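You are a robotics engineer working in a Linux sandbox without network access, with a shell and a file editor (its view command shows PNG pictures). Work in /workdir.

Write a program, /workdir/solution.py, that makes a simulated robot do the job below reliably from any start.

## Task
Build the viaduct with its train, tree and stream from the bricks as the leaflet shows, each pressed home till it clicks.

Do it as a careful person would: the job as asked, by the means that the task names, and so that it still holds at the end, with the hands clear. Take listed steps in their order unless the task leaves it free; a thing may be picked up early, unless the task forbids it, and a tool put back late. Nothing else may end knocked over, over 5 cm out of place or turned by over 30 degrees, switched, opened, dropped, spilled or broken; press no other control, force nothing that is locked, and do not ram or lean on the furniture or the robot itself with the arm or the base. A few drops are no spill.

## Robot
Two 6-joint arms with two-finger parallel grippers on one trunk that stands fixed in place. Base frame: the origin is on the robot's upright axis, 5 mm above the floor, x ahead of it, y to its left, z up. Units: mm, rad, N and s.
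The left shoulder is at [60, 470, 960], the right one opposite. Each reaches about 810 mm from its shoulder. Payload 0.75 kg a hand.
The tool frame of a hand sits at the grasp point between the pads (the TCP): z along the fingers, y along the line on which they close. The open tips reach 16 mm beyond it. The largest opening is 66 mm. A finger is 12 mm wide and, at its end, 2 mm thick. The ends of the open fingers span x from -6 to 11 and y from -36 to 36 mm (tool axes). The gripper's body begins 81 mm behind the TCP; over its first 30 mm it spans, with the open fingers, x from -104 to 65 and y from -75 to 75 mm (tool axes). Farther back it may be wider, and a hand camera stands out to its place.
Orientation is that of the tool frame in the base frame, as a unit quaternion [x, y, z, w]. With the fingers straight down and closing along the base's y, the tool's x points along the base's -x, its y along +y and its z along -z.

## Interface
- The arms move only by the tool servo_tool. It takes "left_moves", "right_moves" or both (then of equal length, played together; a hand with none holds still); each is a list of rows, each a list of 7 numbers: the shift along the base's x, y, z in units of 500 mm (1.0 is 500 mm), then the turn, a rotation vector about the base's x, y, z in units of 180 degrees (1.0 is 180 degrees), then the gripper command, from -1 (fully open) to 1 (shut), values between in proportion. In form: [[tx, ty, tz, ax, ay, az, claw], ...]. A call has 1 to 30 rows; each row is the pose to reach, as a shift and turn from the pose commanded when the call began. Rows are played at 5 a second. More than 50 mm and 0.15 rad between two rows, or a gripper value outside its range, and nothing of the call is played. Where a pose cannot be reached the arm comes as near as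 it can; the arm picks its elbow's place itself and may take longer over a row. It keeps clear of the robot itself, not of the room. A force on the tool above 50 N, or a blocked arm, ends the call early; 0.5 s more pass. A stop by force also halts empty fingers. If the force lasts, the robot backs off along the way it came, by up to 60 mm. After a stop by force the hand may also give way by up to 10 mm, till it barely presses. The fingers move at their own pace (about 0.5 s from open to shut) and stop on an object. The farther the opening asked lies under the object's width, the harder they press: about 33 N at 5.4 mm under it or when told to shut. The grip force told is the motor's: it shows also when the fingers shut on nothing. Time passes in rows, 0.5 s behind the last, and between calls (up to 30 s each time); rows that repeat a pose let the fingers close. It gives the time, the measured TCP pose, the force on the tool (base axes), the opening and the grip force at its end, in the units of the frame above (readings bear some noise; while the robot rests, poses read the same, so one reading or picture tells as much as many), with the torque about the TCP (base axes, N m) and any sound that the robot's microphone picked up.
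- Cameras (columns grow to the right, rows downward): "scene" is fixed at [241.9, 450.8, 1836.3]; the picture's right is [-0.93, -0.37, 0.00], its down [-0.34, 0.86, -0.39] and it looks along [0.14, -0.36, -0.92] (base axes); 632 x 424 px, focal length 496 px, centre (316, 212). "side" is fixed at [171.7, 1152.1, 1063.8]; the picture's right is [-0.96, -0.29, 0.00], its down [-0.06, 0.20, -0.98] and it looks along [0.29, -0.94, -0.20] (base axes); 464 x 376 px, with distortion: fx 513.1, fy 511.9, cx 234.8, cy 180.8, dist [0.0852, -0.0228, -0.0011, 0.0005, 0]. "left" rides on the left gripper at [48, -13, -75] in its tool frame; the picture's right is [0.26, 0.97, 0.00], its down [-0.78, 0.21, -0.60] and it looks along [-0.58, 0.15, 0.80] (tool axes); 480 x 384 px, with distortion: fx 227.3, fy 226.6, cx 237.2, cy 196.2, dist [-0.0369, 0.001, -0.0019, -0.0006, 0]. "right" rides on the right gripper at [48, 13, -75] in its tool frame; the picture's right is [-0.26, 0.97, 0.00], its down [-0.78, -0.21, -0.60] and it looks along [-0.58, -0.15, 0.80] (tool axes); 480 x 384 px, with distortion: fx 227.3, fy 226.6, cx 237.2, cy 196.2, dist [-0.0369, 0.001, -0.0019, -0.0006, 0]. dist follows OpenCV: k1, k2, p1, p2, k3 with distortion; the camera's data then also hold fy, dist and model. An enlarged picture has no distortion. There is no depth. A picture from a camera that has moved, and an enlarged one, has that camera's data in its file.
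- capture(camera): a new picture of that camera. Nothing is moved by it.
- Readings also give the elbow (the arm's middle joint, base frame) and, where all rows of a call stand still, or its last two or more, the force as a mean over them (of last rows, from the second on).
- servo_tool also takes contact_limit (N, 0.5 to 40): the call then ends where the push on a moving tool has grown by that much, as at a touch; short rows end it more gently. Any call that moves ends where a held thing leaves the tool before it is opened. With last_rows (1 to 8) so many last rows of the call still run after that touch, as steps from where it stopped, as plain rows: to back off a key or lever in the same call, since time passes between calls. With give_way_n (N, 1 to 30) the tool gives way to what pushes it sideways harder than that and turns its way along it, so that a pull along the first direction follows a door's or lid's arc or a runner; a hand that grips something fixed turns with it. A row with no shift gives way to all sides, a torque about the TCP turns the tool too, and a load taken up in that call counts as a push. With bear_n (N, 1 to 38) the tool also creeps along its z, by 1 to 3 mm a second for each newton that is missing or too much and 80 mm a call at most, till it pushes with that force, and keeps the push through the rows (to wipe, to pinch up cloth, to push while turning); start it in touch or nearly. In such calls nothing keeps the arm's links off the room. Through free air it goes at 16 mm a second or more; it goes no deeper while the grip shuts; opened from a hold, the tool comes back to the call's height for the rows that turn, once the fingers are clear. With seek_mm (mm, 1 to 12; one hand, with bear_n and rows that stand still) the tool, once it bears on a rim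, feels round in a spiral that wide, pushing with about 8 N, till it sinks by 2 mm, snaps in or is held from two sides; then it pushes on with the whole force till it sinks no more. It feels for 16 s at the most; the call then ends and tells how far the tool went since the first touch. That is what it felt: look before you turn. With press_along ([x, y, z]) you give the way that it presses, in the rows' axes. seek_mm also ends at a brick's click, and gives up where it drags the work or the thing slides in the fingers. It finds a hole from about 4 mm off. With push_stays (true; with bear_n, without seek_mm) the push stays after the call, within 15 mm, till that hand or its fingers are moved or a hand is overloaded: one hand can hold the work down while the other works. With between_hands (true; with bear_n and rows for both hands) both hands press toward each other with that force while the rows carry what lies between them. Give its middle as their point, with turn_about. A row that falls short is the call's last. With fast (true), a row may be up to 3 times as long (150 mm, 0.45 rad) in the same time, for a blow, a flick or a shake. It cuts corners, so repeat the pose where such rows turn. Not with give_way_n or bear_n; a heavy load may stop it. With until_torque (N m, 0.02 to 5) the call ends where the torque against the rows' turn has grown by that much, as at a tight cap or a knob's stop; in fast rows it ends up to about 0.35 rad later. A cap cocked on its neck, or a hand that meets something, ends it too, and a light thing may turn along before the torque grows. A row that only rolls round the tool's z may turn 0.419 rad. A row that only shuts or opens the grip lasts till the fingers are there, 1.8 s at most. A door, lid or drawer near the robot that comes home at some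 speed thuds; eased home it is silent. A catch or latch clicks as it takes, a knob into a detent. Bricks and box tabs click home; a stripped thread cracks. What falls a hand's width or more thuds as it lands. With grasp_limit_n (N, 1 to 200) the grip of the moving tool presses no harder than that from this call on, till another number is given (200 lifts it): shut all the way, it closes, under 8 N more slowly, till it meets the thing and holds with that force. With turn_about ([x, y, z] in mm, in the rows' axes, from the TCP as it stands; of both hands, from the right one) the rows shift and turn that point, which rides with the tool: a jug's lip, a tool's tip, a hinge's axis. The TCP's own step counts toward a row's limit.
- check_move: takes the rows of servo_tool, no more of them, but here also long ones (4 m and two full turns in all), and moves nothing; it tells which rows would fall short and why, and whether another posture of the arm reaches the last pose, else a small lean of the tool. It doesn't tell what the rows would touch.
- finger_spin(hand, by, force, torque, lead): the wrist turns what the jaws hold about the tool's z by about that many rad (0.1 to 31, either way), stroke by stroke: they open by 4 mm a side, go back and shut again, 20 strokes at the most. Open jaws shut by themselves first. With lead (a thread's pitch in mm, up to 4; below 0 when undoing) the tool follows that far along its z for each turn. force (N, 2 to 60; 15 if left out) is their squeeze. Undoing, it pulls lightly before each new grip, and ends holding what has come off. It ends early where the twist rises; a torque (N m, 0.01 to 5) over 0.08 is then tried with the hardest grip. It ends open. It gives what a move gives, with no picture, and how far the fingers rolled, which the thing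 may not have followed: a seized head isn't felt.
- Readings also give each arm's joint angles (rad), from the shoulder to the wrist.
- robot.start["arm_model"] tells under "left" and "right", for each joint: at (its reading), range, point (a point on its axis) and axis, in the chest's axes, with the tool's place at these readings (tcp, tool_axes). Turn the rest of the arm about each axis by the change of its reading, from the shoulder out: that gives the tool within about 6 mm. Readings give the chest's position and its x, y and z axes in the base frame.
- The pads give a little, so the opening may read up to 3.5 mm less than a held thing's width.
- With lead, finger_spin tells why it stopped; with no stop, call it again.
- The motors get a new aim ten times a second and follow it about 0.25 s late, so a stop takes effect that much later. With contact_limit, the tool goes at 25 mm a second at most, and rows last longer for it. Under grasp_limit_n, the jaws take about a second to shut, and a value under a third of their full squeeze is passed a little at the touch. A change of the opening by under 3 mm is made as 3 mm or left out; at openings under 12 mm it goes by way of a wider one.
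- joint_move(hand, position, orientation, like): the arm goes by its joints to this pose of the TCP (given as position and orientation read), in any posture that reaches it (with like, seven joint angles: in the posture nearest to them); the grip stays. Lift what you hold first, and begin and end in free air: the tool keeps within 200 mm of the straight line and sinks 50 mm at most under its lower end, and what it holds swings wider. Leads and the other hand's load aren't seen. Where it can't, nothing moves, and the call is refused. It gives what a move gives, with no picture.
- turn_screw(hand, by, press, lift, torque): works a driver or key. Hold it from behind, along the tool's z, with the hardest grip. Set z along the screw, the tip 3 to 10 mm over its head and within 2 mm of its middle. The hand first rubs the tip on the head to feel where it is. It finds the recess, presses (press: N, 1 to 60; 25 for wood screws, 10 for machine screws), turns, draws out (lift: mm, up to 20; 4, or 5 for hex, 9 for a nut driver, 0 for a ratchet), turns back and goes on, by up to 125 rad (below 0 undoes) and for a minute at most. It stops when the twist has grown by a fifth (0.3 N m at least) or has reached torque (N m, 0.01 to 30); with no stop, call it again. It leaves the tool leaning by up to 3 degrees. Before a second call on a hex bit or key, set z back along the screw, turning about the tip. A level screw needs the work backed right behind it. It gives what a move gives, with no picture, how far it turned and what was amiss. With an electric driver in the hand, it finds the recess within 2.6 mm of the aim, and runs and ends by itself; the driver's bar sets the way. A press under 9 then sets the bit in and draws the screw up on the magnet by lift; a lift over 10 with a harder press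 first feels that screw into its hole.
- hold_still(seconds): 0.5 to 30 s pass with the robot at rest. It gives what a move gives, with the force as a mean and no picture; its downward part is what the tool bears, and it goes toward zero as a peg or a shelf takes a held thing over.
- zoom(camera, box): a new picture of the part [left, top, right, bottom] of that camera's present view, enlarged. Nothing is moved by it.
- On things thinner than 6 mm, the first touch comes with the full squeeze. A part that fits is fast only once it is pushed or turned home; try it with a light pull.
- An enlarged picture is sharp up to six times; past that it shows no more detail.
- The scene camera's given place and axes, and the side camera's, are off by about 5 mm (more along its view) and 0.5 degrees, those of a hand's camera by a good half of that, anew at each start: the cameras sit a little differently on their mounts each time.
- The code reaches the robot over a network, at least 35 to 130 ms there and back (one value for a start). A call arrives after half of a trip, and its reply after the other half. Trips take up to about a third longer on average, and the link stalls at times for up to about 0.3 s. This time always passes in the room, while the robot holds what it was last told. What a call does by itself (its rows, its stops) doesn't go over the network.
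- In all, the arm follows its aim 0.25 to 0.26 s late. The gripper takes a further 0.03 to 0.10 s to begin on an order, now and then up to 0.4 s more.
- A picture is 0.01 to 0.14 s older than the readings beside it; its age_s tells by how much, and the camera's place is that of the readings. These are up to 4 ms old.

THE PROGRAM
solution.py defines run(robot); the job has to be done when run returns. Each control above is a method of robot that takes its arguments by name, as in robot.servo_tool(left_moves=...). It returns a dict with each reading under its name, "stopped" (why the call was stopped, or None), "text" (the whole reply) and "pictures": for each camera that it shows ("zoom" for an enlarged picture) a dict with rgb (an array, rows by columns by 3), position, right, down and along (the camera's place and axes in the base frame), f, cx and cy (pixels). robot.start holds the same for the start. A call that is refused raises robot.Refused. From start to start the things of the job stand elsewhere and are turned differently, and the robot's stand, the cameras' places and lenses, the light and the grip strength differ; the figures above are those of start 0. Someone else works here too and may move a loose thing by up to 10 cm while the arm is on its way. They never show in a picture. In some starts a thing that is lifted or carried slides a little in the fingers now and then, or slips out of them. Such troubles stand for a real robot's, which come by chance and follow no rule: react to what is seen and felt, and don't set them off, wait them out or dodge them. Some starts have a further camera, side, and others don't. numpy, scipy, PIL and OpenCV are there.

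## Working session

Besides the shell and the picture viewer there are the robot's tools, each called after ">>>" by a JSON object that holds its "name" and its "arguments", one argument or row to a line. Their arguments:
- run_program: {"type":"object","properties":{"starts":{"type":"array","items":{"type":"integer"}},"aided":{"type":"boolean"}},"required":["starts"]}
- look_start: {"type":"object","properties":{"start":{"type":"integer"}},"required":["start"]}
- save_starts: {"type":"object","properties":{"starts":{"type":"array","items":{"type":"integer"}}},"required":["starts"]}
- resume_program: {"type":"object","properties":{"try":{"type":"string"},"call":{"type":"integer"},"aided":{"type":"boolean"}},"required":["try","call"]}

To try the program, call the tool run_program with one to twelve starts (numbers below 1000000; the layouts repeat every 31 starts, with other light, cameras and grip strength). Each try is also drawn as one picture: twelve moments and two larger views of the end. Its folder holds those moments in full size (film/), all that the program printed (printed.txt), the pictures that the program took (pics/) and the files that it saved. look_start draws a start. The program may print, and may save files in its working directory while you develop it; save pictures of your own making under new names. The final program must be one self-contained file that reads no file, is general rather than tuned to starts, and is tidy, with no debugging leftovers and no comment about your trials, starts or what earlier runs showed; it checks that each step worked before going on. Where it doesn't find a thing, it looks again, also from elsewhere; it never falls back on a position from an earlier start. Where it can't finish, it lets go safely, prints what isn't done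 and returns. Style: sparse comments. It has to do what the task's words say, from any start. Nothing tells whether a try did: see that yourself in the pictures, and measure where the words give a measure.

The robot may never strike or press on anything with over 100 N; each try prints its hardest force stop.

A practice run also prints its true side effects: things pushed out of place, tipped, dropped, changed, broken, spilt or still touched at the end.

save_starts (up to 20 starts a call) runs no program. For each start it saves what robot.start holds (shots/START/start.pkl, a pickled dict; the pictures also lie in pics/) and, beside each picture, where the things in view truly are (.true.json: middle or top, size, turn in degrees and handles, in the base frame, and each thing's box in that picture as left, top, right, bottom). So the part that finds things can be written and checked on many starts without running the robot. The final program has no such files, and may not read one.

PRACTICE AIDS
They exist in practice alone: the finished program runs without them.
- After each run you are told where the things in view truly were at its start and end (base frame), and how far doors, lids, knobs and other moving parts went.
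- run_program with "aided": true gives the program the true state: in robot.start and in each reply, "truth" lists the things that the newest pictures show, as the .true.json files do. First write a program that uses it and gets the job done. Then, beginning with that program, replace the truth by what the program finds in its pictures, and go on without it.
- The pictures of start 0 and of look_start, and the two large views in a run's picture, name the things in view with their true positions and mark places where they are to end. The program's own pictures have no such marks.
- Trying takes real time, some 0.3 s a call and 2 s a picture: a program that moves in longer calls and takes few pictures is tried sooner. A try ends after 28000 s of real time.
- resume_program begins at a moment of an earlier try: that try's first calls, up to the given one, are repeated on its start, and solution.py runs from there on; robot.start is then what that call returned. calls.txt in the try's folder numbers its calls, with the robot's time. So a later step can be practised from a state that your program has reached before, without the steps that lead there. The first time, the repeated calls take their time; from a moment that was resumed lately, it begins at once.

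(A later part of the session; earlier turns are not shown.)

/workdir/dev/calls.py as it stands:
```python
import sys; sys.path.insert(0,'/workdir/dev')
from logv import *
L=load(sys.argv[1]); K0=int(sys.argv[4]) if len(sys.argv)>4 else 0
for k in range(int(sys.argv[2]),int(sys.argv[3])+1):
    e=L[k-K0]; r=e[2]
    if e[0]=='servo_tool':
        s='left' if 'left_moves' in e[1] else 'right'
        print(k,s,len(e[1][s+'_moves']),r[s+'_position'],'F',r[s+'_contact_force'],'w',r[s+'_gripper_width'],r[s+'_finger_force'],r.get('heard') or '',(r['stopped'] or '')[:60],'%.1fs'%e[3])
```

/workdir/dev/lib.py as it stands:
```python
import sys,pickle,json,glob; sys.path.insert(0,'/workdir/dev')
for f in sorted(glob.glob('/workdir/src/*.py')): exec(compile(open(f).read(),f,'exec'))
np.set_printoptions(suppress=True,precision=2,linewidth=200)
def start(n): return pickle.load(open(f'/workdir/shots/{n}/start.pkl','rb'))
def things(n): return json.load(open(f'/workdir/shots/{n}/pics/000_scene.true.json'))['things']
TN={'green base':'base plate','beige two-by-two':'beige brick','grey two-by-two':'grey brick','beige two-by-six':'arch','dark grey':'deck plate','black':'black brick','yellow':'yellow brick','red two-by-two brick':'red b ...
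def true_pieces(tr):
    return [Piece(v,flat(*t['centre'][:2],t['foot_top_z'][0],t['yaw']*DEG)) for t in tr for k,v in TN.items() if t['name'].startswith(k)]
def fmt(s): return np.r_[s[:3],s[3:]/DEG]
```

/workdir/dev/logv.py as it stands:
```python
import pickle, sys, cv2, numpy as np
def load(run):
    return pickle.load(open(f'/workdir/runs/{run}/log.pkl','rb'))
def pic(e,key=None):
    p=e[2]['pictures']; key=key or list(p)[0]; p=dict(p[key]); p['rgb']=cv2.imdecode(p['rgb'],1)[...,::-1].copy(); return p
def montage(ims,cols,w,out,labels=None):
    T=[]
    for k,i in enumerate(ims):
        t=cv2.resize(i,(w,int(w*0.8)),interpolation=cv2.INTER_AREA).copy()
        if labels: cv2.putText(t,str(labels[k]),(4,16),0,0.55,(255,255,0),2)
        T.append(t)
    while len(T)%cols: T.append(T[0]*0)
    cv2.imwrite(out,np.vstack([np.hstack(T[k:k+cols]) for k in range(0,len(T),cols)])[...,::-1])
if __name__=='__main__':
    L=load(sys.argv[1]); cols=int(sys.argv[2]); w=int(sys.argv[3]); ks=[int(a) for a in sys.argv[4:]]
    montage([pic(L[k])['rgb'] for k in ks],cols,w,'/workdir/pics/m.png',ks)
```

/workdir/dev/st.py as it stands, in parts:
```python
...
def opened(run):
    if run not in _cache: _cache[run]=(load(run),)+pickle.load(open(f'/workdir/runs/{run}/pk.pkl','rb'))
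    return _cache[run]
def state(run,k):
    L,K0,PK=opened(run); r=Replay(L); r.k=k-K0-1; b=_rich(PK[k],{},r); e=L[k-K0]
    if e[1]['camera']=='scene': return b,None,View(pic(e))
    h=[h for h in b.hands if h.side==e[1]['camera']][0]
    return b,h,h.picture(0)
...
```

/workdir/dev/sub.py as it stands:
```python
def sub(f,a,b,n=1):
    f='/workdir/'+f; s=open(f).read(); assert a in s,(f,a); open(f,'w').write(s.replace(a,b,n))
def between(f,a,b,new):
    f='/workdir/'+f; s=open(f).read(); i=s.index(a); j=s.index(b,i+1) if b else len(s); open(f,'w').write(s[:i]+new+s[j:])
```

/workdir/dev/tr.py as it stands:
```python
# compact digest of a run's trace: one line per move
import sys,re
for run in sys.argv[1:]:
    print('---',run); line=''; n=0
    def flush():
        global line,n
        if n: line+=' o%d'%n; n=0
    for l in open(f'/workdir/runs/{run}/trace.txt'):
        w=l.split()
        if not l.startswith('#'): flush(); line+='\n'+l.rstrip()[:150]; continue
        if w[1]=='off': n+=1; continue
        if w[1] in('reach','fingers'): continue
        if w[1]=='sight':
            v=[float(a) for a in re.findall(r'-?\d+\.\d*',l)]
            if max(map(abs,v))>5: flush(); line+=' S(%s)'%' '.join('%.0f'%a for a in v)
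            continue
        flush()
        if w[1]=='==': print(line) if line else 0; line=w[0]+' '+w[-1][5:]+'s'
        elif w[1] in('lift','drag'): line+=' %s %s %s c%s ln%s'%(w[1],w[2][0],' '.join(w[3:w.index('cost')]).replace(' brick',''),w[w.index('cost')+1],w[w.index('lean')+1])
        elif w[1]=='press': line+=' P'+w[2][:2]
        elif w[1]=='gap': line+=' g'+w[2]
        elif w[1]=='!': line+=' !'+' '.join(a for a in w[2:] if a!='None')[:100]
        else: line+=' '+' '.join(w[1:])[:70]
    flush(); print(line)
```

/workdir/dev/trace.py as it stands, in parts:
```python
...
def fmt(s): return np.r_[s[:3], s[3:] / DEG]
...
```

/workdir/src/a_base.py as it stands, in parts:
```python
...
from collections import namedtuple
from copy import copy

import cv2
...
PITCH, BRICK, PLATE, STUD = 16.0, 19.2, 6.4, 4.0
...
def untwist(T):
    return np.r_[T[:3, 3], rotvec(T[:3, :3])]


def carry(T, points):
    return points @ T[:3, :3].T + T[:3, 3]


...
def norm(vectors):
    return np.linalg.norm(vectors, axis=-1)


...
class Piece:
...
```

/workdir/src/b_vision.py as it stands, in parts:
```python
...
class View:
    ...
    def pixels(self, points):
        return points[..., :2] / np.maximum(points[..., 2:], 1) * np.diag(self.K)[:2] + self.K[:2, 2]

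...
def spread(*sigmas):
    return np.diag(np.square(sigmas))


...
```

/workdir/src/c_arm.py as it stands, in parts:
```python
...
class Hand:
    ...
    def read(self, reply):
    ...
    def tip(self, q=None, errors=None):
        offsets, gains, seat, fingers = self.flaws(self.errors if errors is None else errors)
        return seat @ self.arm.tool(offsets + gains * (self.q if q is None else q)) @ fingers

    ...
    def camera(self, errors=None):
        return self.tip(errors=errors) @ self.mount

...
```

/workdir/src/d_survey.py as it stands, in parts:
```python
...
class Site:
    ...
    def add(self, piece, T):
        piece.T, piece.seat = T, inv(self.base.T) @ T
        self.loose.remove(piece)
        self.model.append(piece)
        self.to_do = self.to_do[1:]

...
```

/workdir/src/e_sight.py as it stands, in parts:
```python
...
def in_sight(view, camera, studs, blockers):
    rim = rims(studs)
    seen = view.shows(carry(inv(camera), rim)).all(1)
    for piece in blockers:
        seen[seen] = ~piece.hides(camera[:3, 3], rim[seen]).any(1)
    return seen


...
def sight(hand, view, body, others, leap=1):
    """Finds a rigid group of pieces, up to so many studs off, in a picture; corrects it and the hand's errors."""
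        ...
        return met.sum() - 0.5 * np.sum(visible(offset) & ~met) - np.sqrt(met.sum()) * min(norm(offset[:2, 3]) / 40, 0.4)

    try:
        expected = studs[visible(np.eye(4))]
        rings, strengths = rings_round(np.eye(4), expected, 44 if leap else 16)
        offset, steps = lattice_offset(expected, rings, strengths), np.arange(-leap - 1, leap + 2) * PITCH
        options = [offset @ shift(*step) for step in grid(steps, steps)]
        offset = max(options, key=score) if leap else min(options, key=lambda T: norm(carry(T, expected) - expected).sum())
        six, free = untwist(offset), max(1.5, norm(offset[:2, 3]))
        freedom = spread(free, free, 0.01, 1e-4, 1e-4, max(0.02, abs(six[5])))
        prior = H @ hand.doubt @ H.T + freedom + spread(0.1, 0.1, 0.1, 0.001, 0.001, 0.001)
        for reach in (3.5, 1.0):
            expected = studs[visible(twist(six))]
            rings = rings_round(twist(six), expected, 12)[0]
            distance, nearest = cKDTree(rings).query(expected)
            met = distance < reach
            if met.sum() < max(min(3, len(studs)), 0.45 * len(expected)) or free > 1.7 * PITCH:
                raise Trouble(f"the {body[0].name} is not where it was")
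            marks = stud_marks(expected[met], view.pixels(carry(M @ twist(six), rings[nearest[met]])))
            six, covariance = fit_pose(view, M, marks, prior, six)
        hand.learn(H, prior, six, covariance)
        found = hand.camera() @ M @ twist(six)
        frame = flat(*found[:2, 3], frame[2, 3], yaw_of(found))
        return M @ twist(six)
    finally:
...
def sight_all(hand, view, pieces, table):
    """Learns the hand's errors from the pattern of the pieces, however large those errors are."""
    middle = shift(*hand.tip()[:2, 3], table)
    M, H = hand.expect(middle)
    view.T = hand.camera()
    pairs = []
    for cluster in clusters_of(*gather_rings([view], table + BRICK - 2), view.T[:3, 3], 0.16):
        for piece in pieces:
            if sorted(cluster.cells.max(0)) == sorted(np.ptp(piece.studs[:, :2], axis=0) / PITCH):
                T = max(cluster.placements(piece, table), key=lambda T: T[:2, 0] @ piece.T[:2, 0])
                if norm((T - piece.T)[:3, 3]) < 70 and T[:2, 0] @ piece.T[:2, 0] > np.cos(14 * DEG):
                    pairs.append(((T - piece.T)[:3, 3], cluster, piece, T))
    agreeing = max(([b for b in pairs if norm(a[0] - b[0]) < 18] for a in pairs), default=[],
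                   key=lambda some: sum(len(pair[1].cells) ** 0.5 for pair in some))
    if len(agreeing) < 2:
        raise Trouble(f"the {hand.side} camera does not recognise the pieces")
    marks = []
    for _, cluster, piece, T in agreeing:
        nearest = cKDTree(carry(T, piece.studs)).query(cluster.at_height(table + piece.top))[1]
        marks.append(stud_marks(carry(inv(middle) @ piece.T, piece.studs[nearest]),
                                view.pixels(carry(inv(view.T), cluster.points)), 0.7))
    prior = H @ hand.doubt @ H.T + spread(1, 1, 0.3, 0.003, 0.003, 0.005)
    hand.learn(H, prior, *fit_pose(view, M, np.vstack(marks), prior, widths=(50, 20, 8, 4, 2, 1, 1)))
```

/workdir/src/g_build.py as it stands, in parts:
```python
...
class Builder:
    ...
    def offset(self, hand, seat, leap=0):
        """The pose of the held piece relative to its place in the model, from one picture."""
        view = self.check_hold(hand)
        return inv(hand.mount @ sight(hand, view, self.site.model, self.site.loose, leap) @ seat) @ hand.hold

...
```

```bash
cd /workdir; python3 dev/tr.py 018_start3 018_start4
```

```text
--- 018_start3
 survey 19 of 19 table 730.6 [379. 178.]
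#21 19s lift l beige c0.8 ln-0 o6 P18 o3 !click P18 g0.08
#52 102s lift l beige c0.5 ln-0 o7 !click P18 g0.23
#75 159s lift r beige c7.7 ln-0
#90 198s lift l beige c1.0 ln-0 o4 P18 o1 g0.49 !click P18 g0.32
#117 280s lift l grey c3.5 ln20 o9 !click P18 g0.17
#145 354s lift l grey c4.1 ln-22 o4 P18 o1 g1.43 !click P18 g0.80
#169 408s lift r grey c7.2 ln-12
#182 442s lift l grey c0.6 ln-0 o4 !click P18 g0.21
#201 495s lift l arch c4.2 ln20 o4 !click P18 g0.41
#221 545s lift r arch c8.6 ln-12
#232 581s lift l arch c1.7 ln10 o7 !click P18 g0.40
#256 640s lift l deck plate c1.0 ln-0 o4 !click P24 g0.73
#273 679s lift l deck plate c1.7 ln-12 o5 !click P24 g0.14
#293 734s lift l deck plate c1.8 ln-0 o5 !click P24 g0.49
#314 780s lift l yellow c0.7 ln-0 o5 !click P22 g-0.04
#333 824s lift l black c3.4 ln10 o5 !click P24 g-0.06
#358 878s lift r red c6.7 ln-0
#368 904s lift l red c0.4 ln-0 o4 P18 o1 g0.42 !click P18 g-0.25
#394 972s lift l red slope c2.6 ln-0 o9 P18 o1 g1.56 !click P18 g1.10
#428 1044s lift r white plate c8.8 ln24
#438 1070s lift l white plate c0.8 ln-0 o4 !click P18 g0.61
#457 1118s drag l blue plate c5.1 ln30
#462 1138s lift l blue plate c5.1 ln20 o10 !click P22 g1.04
#492 1208s lift l brown round c3.5 ln20 o1 TROUBLE the model has moved survey 2 of 2 table 730.6 [364. 170.]
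#523 1254s lift l brown round c3.5 ln20 o4 !click P18 g0.26
#543 1294s lift l lime round c2.5 ln-12 o6 !click P18 g-0.95 END real=1342
--- 018_start4
 survey 19 of 19 table 742.2 [397. 102.]
#17 19s lift l beige c0.8 ln-0 o5 !click P18 g0.24
#40 85s lift r beige c7.1 ln-0 S(-2 6 1 1 -1 1)
#47 98s lift r beige c7.0 ln-0
#56 119s lift l beige c0.8 ln-0 S(0 -8 0 -1 0 0)
#59 127s lift l beige c0.8 ln-0 o6 !click P18 g0.58
#80 189s lift r beige c2.5 ln-12 S(-4 8 -0 1 -0 1)
#83 201s lift r beige c2.4 ln-12 S(-6 -4 -0 1 -0 2) o1 TROUBLE the model has moved survey 17 of 17 table 742.2 [395. 104.]
#112 268s lift r beige c2.6 ln-12 S(-3 6 -0 0 -0 -0)
#114 277s lift r beige c2.5 ln-12 o7 !click P18 g0.72
#137 340s lift l grey c0.6 ln-0 o1 TROUBLE the model has moved survey 16 of 16 table 742.2 [394. 104.]
#164 400s lift l grey c0.7 ln-0 o10 !click P18 !pop g0.63 !click P18 g0.38
#199 510s lift r grey c7.1 ln-0
#211 553s lift l grey c0.8 ln-0 S(-7 6 -0 -0 0 0)
#214 562s lift l grey c1.2 ln-0 o5 !click P18 g0.78
#234 609s lift r grey c10.5 ln35 S(-7 9 0 0 -1 -1)
#237 621s lift l grey c9.9 ln35 S(8 -8 -0 -0 0 -0)
#240 632s lift l grey c11.1 ln35 o4 !click P18 g0.16
#258 673s lift l arch c3.8 ln20 o4 !click P18 g-0.04
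#281 723s lift r arch c5.6 ln-22 o1 TROUBLE the model has moved survey 12 of 12 table 742.2 [394. 104.]
#309 776s lift r arch c5.5 ln-22 o9 !click P18 g1.58 P18 g1.36
#342 866s lift l deck plate c0.8 ln-0 o1 TROUBLE the model has moved survey 11 of 11 table 742.2 [396. 108.]
#369 936s lift l deck plate c0.8 ln-0 o11 !click P24 g0.95
#400 1028s lift l deck plate c1.0 ln-0 o5 !click P24 g0.61
#419 1085s lift l deck plate c2.1 ln-0 o5 !click P24 g1.18
#442 1141s lift l yellow c0.6 ln-0 o5 !click P22 g-0.08
#461 1187s drag r black c2.7 ln20 S(-5 5 -0 -1 -1 -2)
#464 1196s drag r black c2.7 ln20
#471 1214s lift r black c7.7 ln-0
#480 1239s lift l black c1.2 ln-0 o7 P24 o12 !click P24 g-0.23
#528 1350s lift r red c7.1 ln-0 S(-1 6 -0 -0 -0 0)
#531 1360s lift r red c7.1 ln-0
#540 1380s lift l red c0.8 ln-0 o5 !click P18 g-0.20
#560 1419s lift l red slope c11.0 ln-25
#570 1447s lift l red slope c2.9 ln-0 o8 !click P18 g2.28 P18 g2.32 P24 g2.01 P24 g2.30 P30 g2.15 P30
#624 1553s lift r white plate c7.4 ln-0
#635 1591s lift l white plate c1.2 ln-0 o7 !click P18 g0.66
#659 1642s lift l blue plate c16.4 ln42
#669 1661s lift l blue plate c5.0 ln20 o13 !click P22 TROUBLE the base plate is not where it was !pop, pop, pop, pop, pop, pop, click, pop, thud, thud TROUBLE the base plate is not in sight END real=1771
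```

View /workdir/runs/018_start3/film.png

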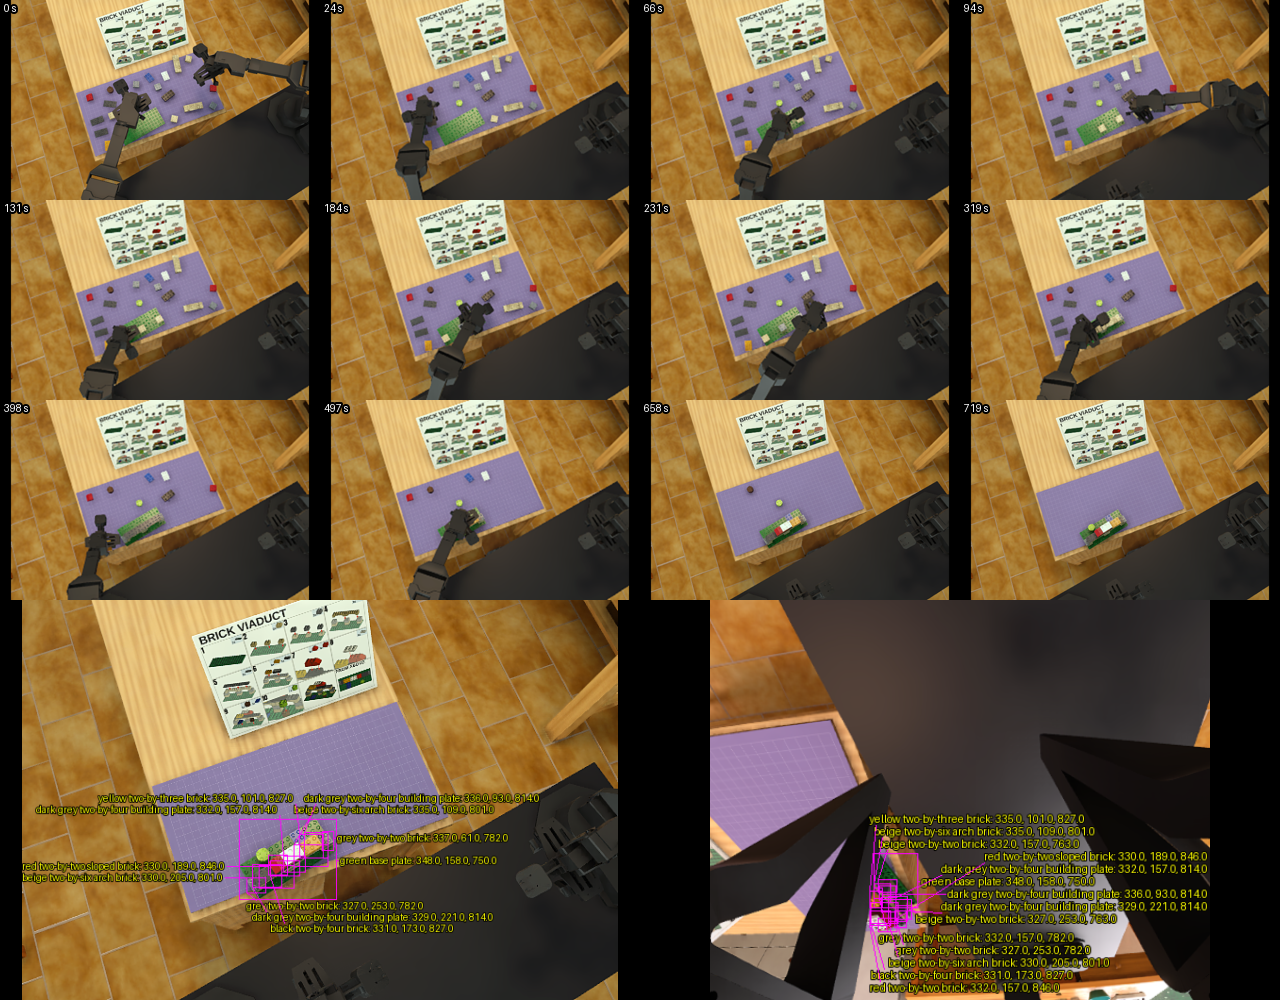

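```bash
cd /workdir && awk '/^#669/{f=1} f' runs/018_start4/trace.txt | grep '^#' | cut -c1-150; sed -n 1,14p runs/018_start4/trace.txt | cut -c1-150; python3 dev/calls.py 018_start4 700 708;  python3 dev/st.py 500 018_start4 671 676 700 704 586 598
```

```text
#669 == ('blue plate', 4) t=848 real=1661
#669 lift left blue plate cost 5.0 [584. 208.] 120 lean 20 -> [375. 163. 749.]
#671   sight blue plate [-0.6  0.8 -0.1] hand [0.2 0.4 0.5]
#672   reach [-2.3  0.2 -0.7]
#676   off [  7.44   0.52 116.35  -0.17  -0.29   0.79] hold [-0.5  0.1  3.3] sh 0.97 base [397.  114.4] F 2.9
#678   off [ 7.89 -0.9  99.57 -0.29 -0.18  0.22] hold [-0.4  0.1  3.1] sh 0.96 base [396.8 114.4] F 1.4
#680   off [ 7.77  0.7  83.72  0.42 -0.59  0.03] hold [-0.2  0.   2.9] sh 1.00 base [397.  114.6] F 1.3
#682   off [ 6.16 -0.45 68.51 -0.09  0.21  0.  ] hold [-0.2 -0.   2.6] sh 0.99 base [396.8 114.5] F 2.1
#684   off [ 6.79 -1.21 49.42 -0.37 -0.41  0.27] hold [-0.1  0.   2.7] sh 0.99 base [396.9 114.3] F 0.8
#686   off [ 5.99  0.42 32.81 -0.26  0.11  0.16] hold [-0.2  0.1  2.8] sh 0.99 base [396.9 114.4] F 2.2
#688   off [ 6.32  0.84 16.7  -0.79  0.51  0.11] hold [-0.2  0.2  2.6] sh 0.99 base [396.9 114.5] F 1.9
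#690   off [ 6.22 -0.23  9.4  -0.27 -0.13 -0.01] hold [-0.   0.1  2.4] sh 0.97 base [396.8 114.5] F 2.7
#692   off [ 4.19 -2.1   5.9   0.41 -0.01 -0.21] hold [0.  0.1 2.3] sh 0.99 base [397.  114.4] F 1.9
#694   off [ 3.33 -2.04  5.55 -0.4  -0.81 -0.04] hold [-0.2  0.1  2.5] sh 0.99 base [396.9 114.4] F 1.9
#696   off [ 1.42  0.28  7.72  0.78 -0.39  0.17] hold [-0.1  0.1  2.5] sh 0.99 base [396.8 114.4] F 2.1
#698   off [ 0.38 -1.93  4.28  0.19  0.01  0.31] hold [-0.2  0.1  2.5] sh 0.94 base [397.1 114.5] F 7.8
#700   off [ 0.25 -0.07  3.39  0.24 -0.27  0.18] hold [-0.1  0.1  2.4] sh 0.99 base [396.9 114.7] F 5.7
#701   ! click None
#701   press 22.2 True
#704 TROUBLE the base plate is not where it was
#707   ! pop, pop, pop, pop, pop, pop, click, pop, thud, thud None
#719 TROUBLE the base plate is not in sight
#719 END real=1771
#17 survey 19 of 19 table 742.2 [397. 102.]
#17 == ('beige brick', 1) t=8 real=19
#17 lift left beige brick cost 0.8 [610. 358.] -17 lean -0 -> [416. 197. 749.]
#19 fingers 1.00
#23   sight beige brick [-0.8 -0.  -0.1] hand [ 1.4 -0.8  0.9]
#24   reach [ 1.4 -0.3  1.8]
#28   off [-0.9   0.71 23.75 -0.74  0.48  0.06] hold [-0.4  0.1 11.1] sh 1.00 base [397.2 101.7] F -2.2
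#30   off [-0.07 -0.07 11.05 -0.14  0.03 -0.26] hold [-0.4  0.1 11.1] sh 1.00 base [397.2 101.7] F 1.8
#32   off [ 0.43 -0.62  7.98  0.11  0.07 -0.1 ] hold [-0.3  0.  11. ] sh 1.00 base [397.2 101.7] F 0.9
#34   off [-0.65 -0.78  4.18  0.44  0.07 -0.03] hold [-0.4  0.1 11.1] sh 1.00 base [397.  101.7] F 5.3
#36   off [-0.04  0.03  3.23  0.37  0.18 -0.12] hold [-0.4  0.1 11.1] sh 1.00 base [396.3 102.6] F 5.0
#37   ! click None
#37   press 18.8 True
#40   gap 0.24 sh 1.00
701 left 6 [365.4, 158.0, 763.0] F [2.9, -4.6, -3.6] w 30.7 32.4 click  6.3s
702 left 1 [365.6, 157.5, 763.4] F [2.6, -4.0, -3.8] w 35.5 0.2   13.3s
703 left 3 [365.6, 157.7, 802.7] F [0.4, -0.4, -7.0] w 35.5 0.0   2.5s
705 left 3 [365.8, 157.8, 839.9] F [1.6, 0.0, -6.6] w 35.5 0.0   2.6s
707 left 15 [44.2, 237.6, 1023.6] F [1.1, -3.4, 0.5] w 65.5 0.1 pop, pop, pop, pop, pop, pop, click, pop, thud, thud  21.2s
```

View /workdir/pics/m.png

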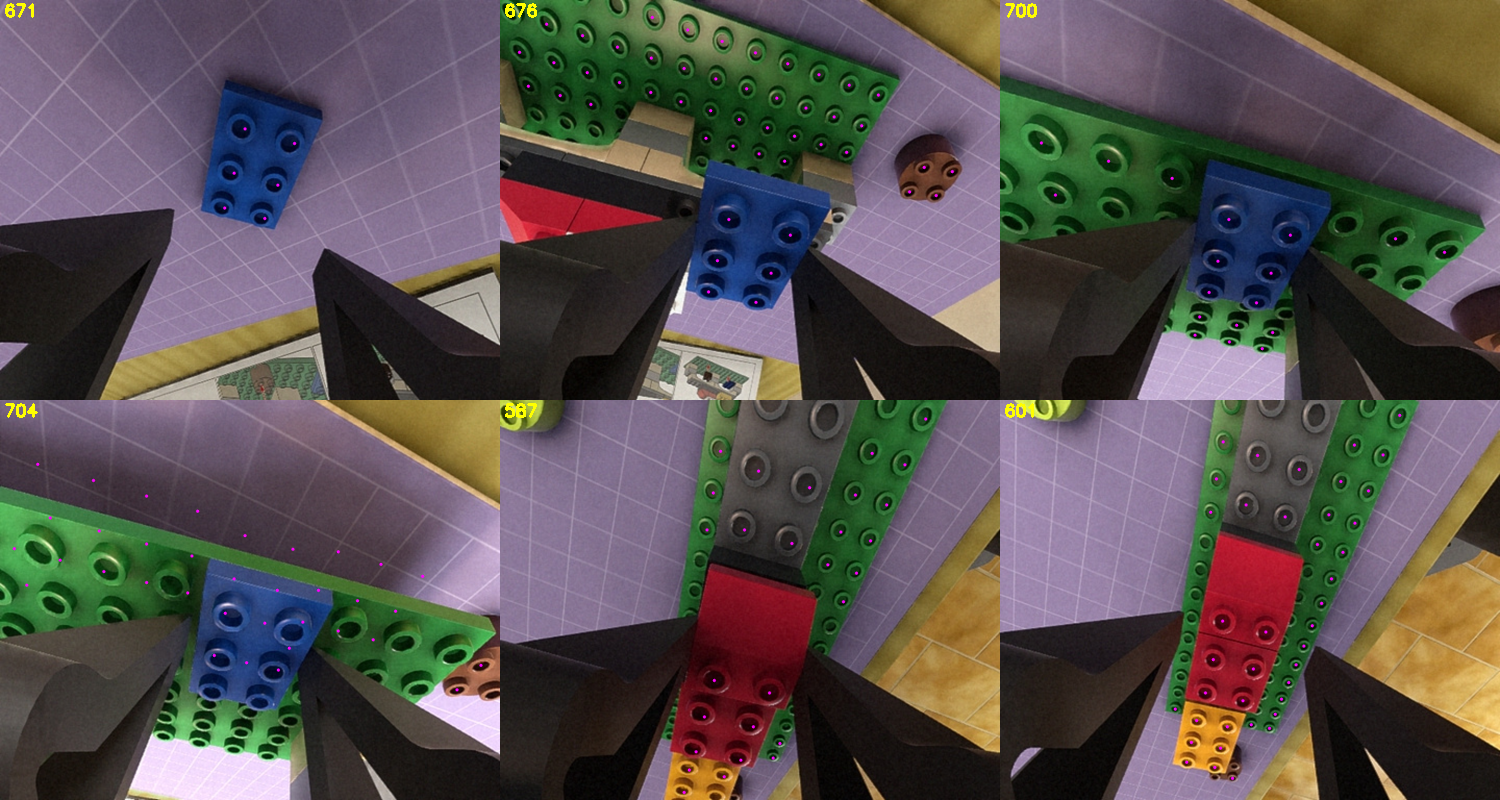

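```bash
cd /workdir && awk '/^#40 ==/{f=1} /^#120/{f=0} f' runs/018_start4/trace.txt | grep -v " off " | cut -c1-130; python3 dev/st.py 500 018_start4 44 45 47 83 85 90
```

```text
#40 == ('beige brick', 7) t=37 real=85
#40 lift right beige brick cost 7.1 [ 384. -259.] -1 lean -0 -> [312. -16. 742.]
#43 fingers 1.00
#47   sight beige brick [-1.6  5.9  0.6] hand [ 0.7 -0.9  1.4]
#47 == ('beige brick', 7) t=47 real=98
#47 lift right beige brick cost 7.0 [ 383. -253.] 0 lean -0 -> [312. -16. 742.]
#49   sight beige brick [ 0.1 -0.  -0.1] hand [-0.1 -0.  -0.1]
#50   reach [1.6 0.4 0.8]
#56 == ('beige brick', 7) t=59 real=119
#56 lift left beige brick cost 0.8 [312. -16.] 30 lean -0 -> [411. 103. 749.]
#59   sight beige brick [ 0.3 -8.5  0.2] hand [-1.   0.5  0.1]
#59 == ('beige brick', 7) t=66 real=127
#59 lift left beige brick cost 0.8 [316. -23.] 30 lean -0 -> [411. 103. 749.]
#61   sight beige brick [ 0.   0.  -0.1] hand [-0.1  0.  -0.1]
#62   reach [0.8 0.9 1.1]
#77   ! click None
#77   press 18.8 True
#80   gap 0.58 sh 1.00
#80 == ('beige brick', 13) t=84 real=189
#80 lift right beige brick cost 2.5 [ 525. -186.] -4 lean -12 -> [409.   7. 749.]
#83   sight beige brick [-4.4  7.7 -0.1] hand [ 0.8 -0.4  1.3]
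#83 == ('beige brick', 13) t=96 real=201
#83 lift right beige brick cost 2.4 [ 521. -178.] -4 lean -12 -> [409.   7. 749.]
#86   sight beige brick [ 0.4  0.3 -0.2] hand [-0.7 -1.1 -1. ]
#87   reach [0.6 0.  1.1]
#92   sight base plate [-6.  -3.6 -0.1] hand [ 0.7 -0.3  1.7]
#92 TROUBLE the model has moved
#112 survey 17 of 17 table 742.2 [395. 104.]
#112 == ('beige brick', 13) t=136 real=268
#112 lift right beige brick cost 2.6 [ 526. -186.] -4 lean -12 -> [409.   7. 749.]
#114   sight beige brick [-3.1  6.  -0.2] hand [ 0.1 -0.4 -0.1]
#114 == ('beige brick', 13) t=146 real=277
#114 lift right beige brick cost 2.5 [ 523. -180.] -4 lean -12 -> [409.   7. 749.]
#116   sight beige brick [ 0.1 -0.   0. ] hand [-0.1  0.1  0.3]
#117   reach [1.4 1.6 1.2]
#134   ! click None
#134   press 18.8 True
#137   gap 0.72 sh 0.99
#137 == ('grey brick', 1) t=165 real=340
#137 lift left grey brick cost 0.6 [534. 186.] -35 lean -0 -> [411. 205. 768.]
#140   sight grey brick [-0.1  0.   0.2] hand [-0.  -0.1 -0.5]
#141   reach [ 1.5  1.3 -0.2]
#145 TROUBLE the model has moved
#164 survey 16 of 16 table 742.2 [394. 104.]
#164 == ('grey brick', 1) t=202 real=400
#164 lift left grey brick cost 0.7 [534. 186.] -35 lean -0 -> [413. 200. 768.]
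#166   sight grey brick [ 0.1 -0.1 -0.3] hand [-0.1  0.2  0. ]
#167   reach [0.4 0.5 0.9]
#190   ! click None
#190   press 18.8 True
#191   ! pop None
#193   gap 0.63 sh 0.99
#194   reach [-0.1  0.  -0.1]
#195   ! click None
#196   press 18 True
#199   gap 0.38 sh 0.97
#199 == ('grey brick', 7) t=242 real=510
#199 lift right grey brick cost 7.1 [ 447. -240.] 23 lean -0 -> [312. -32. 742.]
#202   sight grey brick [ 0.8  4.4 -0.2] hand [-0.1 -0.3 -0.7]
#204   sight grey brick [0.1 0.2 0.3] hand [-0.  -0.1 -0.2]
#205   reach [-0.6  0.3 -1.2]
#211 == ('grey brick', 7) t=268 real=553
#211 lift left grey brick cost 0.8 [312. -32.] 150 lean -0 -> [410. 104. 768.]
#214   sight grey brick [-6.8  5.5 -0.2] hand [-0.1  0.2  0.3]
#214 == ('grey brick', 7) t=277 real=562
#214 lift left grey brick cost 1.2 [315. -40.] 150 lean -0 -> [410. 104. 768.]
#216   sight grey brick [-0.1  0.   0. ] hand [-0.1  0.1 -0.1]
#218   reach [-0.8 -0.  -2.4]
#231   ! click None
#231   press 18.8 True
#234   gap 0.78 sh 1.00
#234 == ('grey brick', 13) t=294 real=609
#234 lift right grey brick cost 10.5 [565.  -7.] -18 lean 35 -> [409.   8. 768.]
#237   sight grey brick [-7.   8.8  0. ] hand [ 0.2 -1.2 -0.6]
#237 == ('grey brick', 13) t=305 real=621
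#237 lift left grey brick cost 9.9 [561.   3.] -18 lean 35 -> [409.   8. 768.]
#240   sight grey brick [ 8.2 -8.1 -0. ] hand [-0.1  0.2 -0.4]
#240 == ('grey brick', 13) t=315 real=632
#240 lift left grey brick cost 11.1 [566.  -7.] -18 lean 35 -> [409.   8. 768.]
#242   sight grey brick [ 0.  0. -0.] hand [ 0.  0. -0.]
#244   reach [-0.  -1.8  0.5]
#255   ! click None
#255   press 18.8 True
#258   gap 0.16 sh 0.95
#258 == ('arch', 4) t=334 real=673
#258 lift left arch cost 3.8 [ 309. -120.] 79 lean 20 -> [413. 152. 787.]
#260   sight arch [-0.7 -0.8  0.1] hand [-0.6  0.4  0.2]
#267   reach [ 0.  -0.2  1.7]
#278   ! click None
#278   press 18.8 True
#281   gap -0.04 sh 1.00
#281 == ('arch', 10) t=358 real=723
#281 lift right arch cost 5.6 [ 286. -233.] -24 lean -22 -> [409.  56. 787.]
#284   sight arch [-2.7  0.9  0.4] hand [ 0.5 -0.3  1.6]
#286   reach [-0.4 -0.4 -0.5]
#290 TROUBLE the model has moved
#309 survey 12 of 12 table 742.2 [394. 104.]
#309 == ('arch', 10) t=388 real=776
#309 lift right arch cost 5.5 [ 286. -235.] -24 lean -22 -> [409.  56. 787.]
#311   sight arch [-2.7  0.8  0.5] hand [ 0.5 -0.3  0.3]
#312   reach [-0.8 -2.1 -2.2]
#333   ! click None
#333   press 18.8 True
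#336   gap 1.58 sh 0.95
#337   reach [ 0.3 -0.7  1.3]
#339   press 18 True
#342   gap 1.36 sh 0.96
#342 == ('deck plate', 3) t=424 real=866
#342 lift left deck plate cost 0.8 [457. 335.] 77 lean -0 -> [409. 177. 806.]
#345   sight deck plate [ 0.1  0.7 -0.7] hand [ 0.4 -0.1  0.3]
#346   reach [-2.2  0.  -0.8]
#350 TROUBLE the model has moved
#369 survey 11 of 11 table 742.2 [396. 108.]
#369 == ('deck plate', 3) t=462 real=936
#369 lift left deck plate cost 0.8 [459. 334.] 78 lean -0 -> [414. 172. 806.]
#371   sight deck plate [-0.2  0.4 -1.6] hand [0.2 0.2 0. ]
#372   reach [-0.1  0.4 -0.8]
#397   ! click None
#397   press 24 True
#400   gap 0.95 sh 0.88
#400 == ('deck plate', 7) t=496 real=1028
#400 lift left deck plate cost 1.0 [521. 324.] 82 lean -0 -> [414. 108. 806.]
#402   sight deck plate [-0.1  0.5  0.2] hand [ 0.3 -0.  -0.3]
#403   reach [-0.1 -1.7  1.2]
#416   ! click None
#416   press 24 True
#419   gap 0.61 sh 0.98
#419 == ('deck plate', 11) t=518 real=1085
#419 lift left deck plate cost 2.1 [595. 244.] 12 lean -0 -> [411.  45. 806.]
#422   sight deck plate [-0.3  0.1 -0.6] hand [ 0.1 -0.2  0. ]
#425   reach [ 1.  -0.8  0.4]
#439   ! click None
#439   press 24 True
#442   gap 1.18 sh 0.92
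#442 == ('yellow brick', 3.5) t=552 real=1141
#442 lift left yellow brick cost 0.6 [398. 378.] 17 lean -0 -> [417. 164. 813.]
#444   sight yellow brick [ 0.   0.3 -0. ] hand [ 0.  -0.2 -0.2]
#445   reach [-0.6 -0.3 -2. ]
#458   ! click None
#458   press 22.2 True
#461   gap -0.08 sh 0.96
#461 == ('black brick', 8) t=572 real=1187
#461 drag right black brick cost 2.7 [ 570. -100.] -34 lean 20 -> [ 521. -135.  742.]
#464   sight black brick [-5.3  4.9 -0.3] hand [-0.9 -1.  -2.3]
#464 == ('black brick', 8) t=581 real=1196
#464 drag right black brick cost 2.7 [568. -93.] -34 lean 20 -> [ 520. -128.  742.]
#466   sight black brick [-0.1  0.   0. ] hand [ 0.2 -0.   0.2]
#469   reach [ 0.9  0.7 -1. ]
#471 == ('black brick', 8) t=591 real=1214
#471 lift right black brick cost 7.7 [ 524. -125.] -34 lean -0 -> [312. -32. 742.]
#473   sight black brick [-0.1 -0.3 -0. ] hand [0.1 0.2 0.2]
#474   reach [0.7 0.7 0.8]
#480 == ('black brick', 8) t=608 real=1239
#480 lift left black brick cost 1.2 [312. -32.] 120 lean -0 -> [412.  94. 813.]
#483   sight black brick [-3.9  0.8  0.3] hand [-0.1  0.3 -0.3]
#484   reach [0.6 0.6 0.4]
#501   press 24 False
#525   ! click None
#525   press 24 True
#528   gap -0.23 sh 0.91
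#528 == ('red brick', 7) t=652 real=1350
#528 lift right red brick cost 7.1 [ 521. -246.] 2 lean -0 -> [312. -16. 742.]
#531   sight red brick [-0.6  6.  -0.3] hand [-0.  -0.3  0.2]
#531 == ('red brick', 7) t=660 real=1360
#531 lift right red brick cost 7.1 [ 520. -240.] 1 lean -0 -> [312. -16. 742.]
#533   sight red brick [ 0.  -0.1  0. ] hand [-0.   0.1  0.1]
#534   reach [-1.2 -0.1 -1.1]
#540 == ('red brick', 7) t=674 real=1380
#540 lift left red brick cost 0.8 [312. -16.] -150 lean -0 -> [413. 112. 832.]
#543   sight red brick [-1.3  3.1  0.7] hand [-0.3  0.1 -0.4]
#544   reach [-0.7 -1.  -0.3]
#557   ! click None
#557   press 18.8 True
#560   gap -0.20 sh 0.96
#560 == ('red slope', 9) t=697 real=1419
#560 lift left red slope cost 11.0 [659. 304.] -129 lean -25 -> [568. 336. 742.]
#562   sight red slope [-0.1 -0.1  0.4] hand [0.3 0.1 1.7]
#563   reach [-0.6 -0.4  0.5]
#570 == ('red slope', 9) t=719 real=1447
#570 lift left red slope cost 2.9 [568. 336.] 120 lean -0 -> [411.  81. 832.]
#572   sight red slope [-0.1 -1.3 -0.3] hand [-0.3 -0.3 -0.9]
#573   reach [ 0.2 -1.3  1.9]
#592   ! click None
#592   press 18.8 True
#595   gap 2.28 sh 0.94
#596   reach [-1.1  0.7 -0.7]
#598   press 18 True
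#601   gap 2.32 sh 0.95
#602   reach [-0.1 -0.2  0.3]
#604   press 24 True
#607   gap 2.01 sh 0.90
#608   reach [ 1.  -0.2 -0.6]
#610   press 24 True
#613   gap 2.30 sh 0.95
#614   reach [ 0.2 -0.5 -0.2]
#616   press 30 True
#619   gap 2.15 sh 0.93
#620   reach [0.  0.9 1.5]
#622   press 30 True
#624 == ('white plate', 6.5) t=779 real=1553
#624 lift right white plate cost 7.4 [ 374. -153.] 119 lean -0 -> [312. -32. 742.]
#627   sight white plate [ 3.5 -0.1 -0.8] hand [ 0.2 -0.3 -0.1]
#628   reach [-1.5 -1.2 -0.1]
#635 == ('white plate', 6.5) t=807 real=1591
#635 lift left white plate cost 1.2 [312. -32.] 0 lean -0 -> [413. 121. 851.]
#638   sight white plate [ 2.3 -4.6  0.1] hand [-0.   0.2  0.2]
#639   reach [ 0.8 -0.7  0.9]
#656   ! click None
#656   press 18.8 True
#659   gap 0.66 sh 0.88
#659 == ('blue plate', 4) t=834 real=1642
#659 lift left blue plate cost 16.4 [642. 157.] 100 lean 42 -> [584. 208. 742.]
#661   sight blue plate [ 0.  -0.2  0.1] hand [-0.1  0.1 -0.9]
#663   reach [ 0.3 -0.4  0.7]
#669 == ('blue plate', 4) t=848 real=1661
#669 lift left blue plate cost 5.0 [584. 208.] 120 lean 20 -> [375. 163. 749.]
#671   sight blue plate [-0.6  0.8 -0.1] hand [0.2 0.4 0.5]
#672   reach [-2.3  0.2 -0.7]
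#701   ! click None
#701   press 22.2 True
#704 TROUBLE the base plate is not where it was
#707   ! pop, pop, pop, pop, pop, pop, click, pop, thud, thud None
#719 TROUBLE the base plate is not in sight
#719 END real=1771
```

View /workdir/pics/m.png

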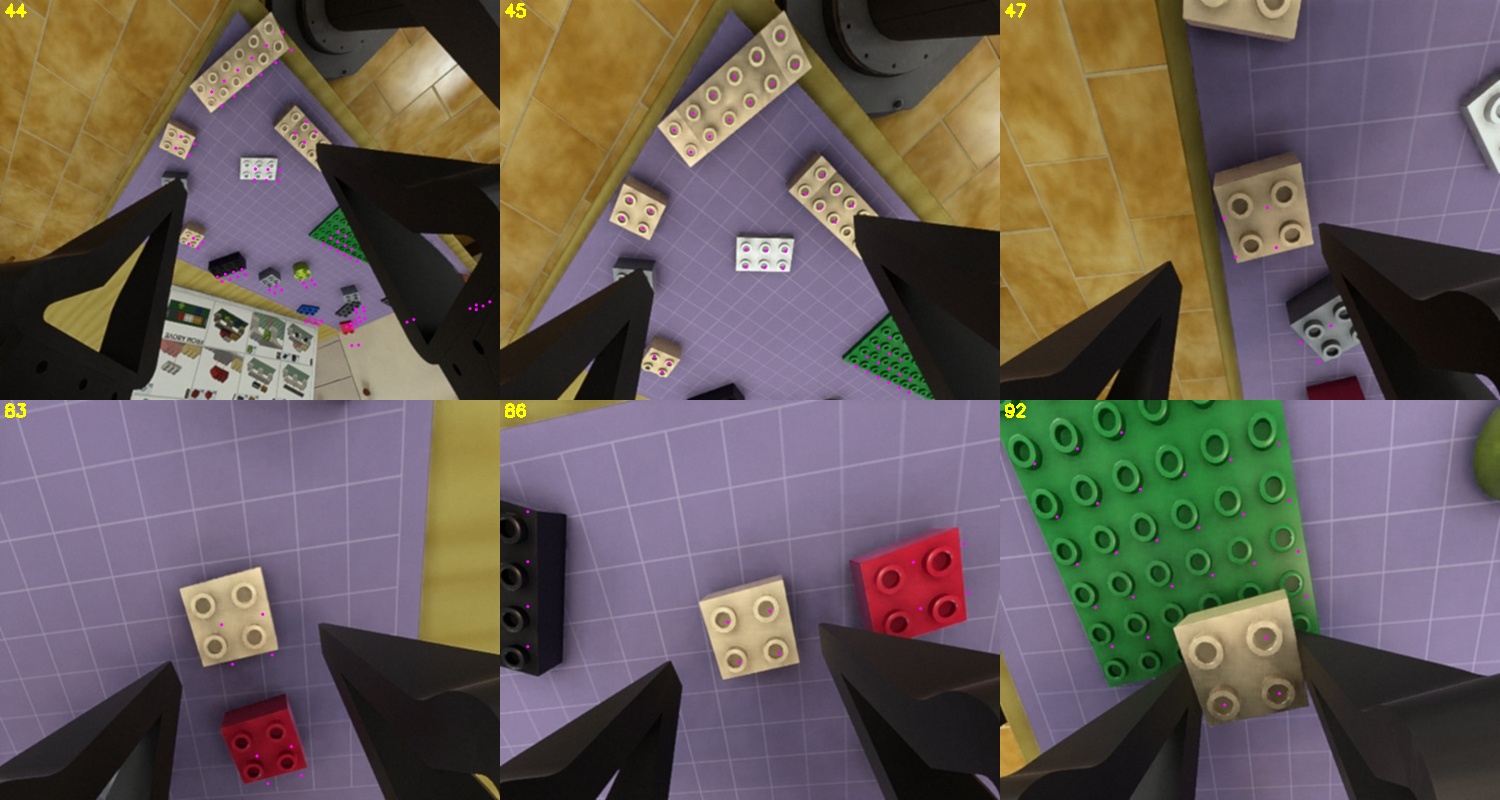

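```bash
cd /workdir && python3 - <<'E'
exec(open('/workdir/dev/sub.py').read())
sub('src/e_sight.py','''        six, free = untwist(offset), max(1.5, norm(offset[:2, 3]))
        freedom = spread(free, free, 0.01, 1e-4, 1e-4, max(0.02, abs(six[5])))
        prior = H @ hand.doubt @ H.T + freedom + spread(0.1, 0.1, 0.1, 0.001, 0.001, 0.001)
''','''        six = untwist(offset)
        prior = H @ hand.doubt @ H.T + spread(1.5, 1.5, 0.1, 0.001, 0.001, 0.03)
        if six @ inv(prior) @ six > 14:
            prior += spread(20, 20, 0, 0, 0, 0.3)
''')
sub('src/e_sight.py','or free > 1.7 * PITCH:','or norm(offset[:2, 3]) > 1.7 * PITCH:')
sub('src/e_sight.py','view.pixels(carry(inv(view.T), cluster.points)), 0.7))','view.pixels(carry(inv(view.T), cluster.points)), 2 * len(nearest) ** 0.5))')
sub('src/e_sight.py','widths=(50, 20, 8, 4, 2, 1, 1)','widths=(10, 4, 2, 1, 0.7, 0.7)')
s=open('/workdir/src/e_sight.py').read().rstrip('\n')
open('/workdir/src/e_sight.py','w').write(s+'''


def sight_each(hand, view, site):
    """Refines the hand's errors on every piece that the picture shows well."""
    pieces = site.model + site.loose
    for body in [[piece] for piece in site.loose] + [site.model]:
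        studs = carry(body[0].T, body[0].studs)
        rays = hand.camera()[:3, 3] - studs
        steep = rays[:, 2] > 0.6 * norm(rays)
        if in_sight(view, hand.camera(), studs[steep], pieces).sum() >= np.clip(len(studs), 4, 8):
            with suppress(Trouble):
                sight(hand, view, body, [piece for piece in pieces if piece not in body], leap=0)


''')
sub('src/a_base.py','from copy import copy\n','from contextlib import suppress\nfrom copy import copy\n')
E
cat > dev/t_cal.py <<'E'
# redo first calibration, then predict later first looks at untouched pieces without learning
exec(open('/workdir/dev/st.py').read())
for run in sys.argv[1:]:
    L,K0,PK=opened(run); tr=[l.split() for l in open(f'/workdir/runs/{run}/trace.txt') if l.startswith('#')]
    for k0 in [int(w[0][1:]) for w in tr if w[1]=='fingers']:
        b,h,v=state(run,k0+1); s=b.site; orig=deepcopy([(p.name,p.T) for p in s.loose]); sight_all(h,v,s.model+s.loose,s.table); t0=h.tip()
        sight_each(h,v,s); t1=h.tip(); v=state(run,k0+2)[2]; sight_each(h,v,s); out=[]; done=set()
        print(run,h.side,fmt(untwist(inv(t0)@t1)).round(1),fmt(untwist(inv(t1)@h.tip())).round(1))
        for k in [int(w[0][1:]) for w in tr if w[1]=='sight' and w[2]!='base']:
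            if L[k][1]['camera']!=h.side: continue
            b2,h2,v2=state(run,k); h2.errors,h2.doubt,h2.last_look=h.errors,h.doubt,h.last_look
            i=min(range(len(orig)),key=lambda i:norm((orig[i][1]-h2.tip())[:2,3])); p=Piece(*orig[i])
            if i in done or norm((p.T-h2.tip())[:2,3])>20: continue
            done.add(i); t=h2.tip()
            try: sight(h2,v2,[p],[]); out.append(((p.T-orig[i][1])-(h2.tip()-t))[:3,3].round().astype(int))
            except Trouble: out.append('X')
        print('   ',*out)
E
python3 dev/t_cal.py 018_start4 018_start3 017_start0
```

```text
018_start4 left [-0.8  1.2 -2.6  0.4  0.5  0.1] [-0.1 -0.2 -0.1 -0.   0.  -0. ]
    [-2  3  0] [-1  2 -1] [ 3  3 -2] [ 2 -2 -1] [-2  3  0] [0 1 0] [-1  3 -1] [1 2 0] [-1  3 -6] [2 4 1]
018_start4 right [ 2.7 -6.3  1.2 -2.4 -1.1  0.1] [ 0.6 -0.  -0.3  0.1 -0.1 -0.1]
    [ 2  0 -1] [1 0 0] [2 0 0] [-3  3  1] [ 2 -1 -2] [0 2 1] [1 0 0] [ 1  0 -1]
018_start3 left [-1.5  1.4 -1.9  0.3  0.9  0.1] [-0.2 -0.1 -0.2 -0.   0.1  0. ]
    [-1  4 -1] [ 6 -1 -2] [ 5  4 -2] [ 5  2 -2] [ 9 -3 -2] [-3  4 -1] [ 0  2 -2] [-2  0  0] [-1  0  1] [ 8 -1 -2] [-1  4 -3] [ 7  4 -2] [ 2  5 -2] [ 3  4 -1]
018_start3 right [ 1.5  0.2  0.9 -0.3 -0.6 -0.2] [-0.2 -0.1 -0.4  0.   0.1  0. ]
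    [0 3 0] [ 0 -2  0] [-3  5  0] [ 1 -1  0] [-1  2  1]
017_start0 left [ 6.1 -5.4  8.1 -2.6 -2.7  0.4] [-0.1 -0.1 -0.2 -0.  -0.   0. ]
    [ 3 -1  2] [5 2 1] [4 0 3] [4 1 1] [6 2 2]
017_start0 right [-1.3 -0.6  0.  -0.   0.4 -0.1] [-0.5  0.  -0.2  0.   0.1  0. ]
    [-1  0  0] [-1 -1 -1]
```

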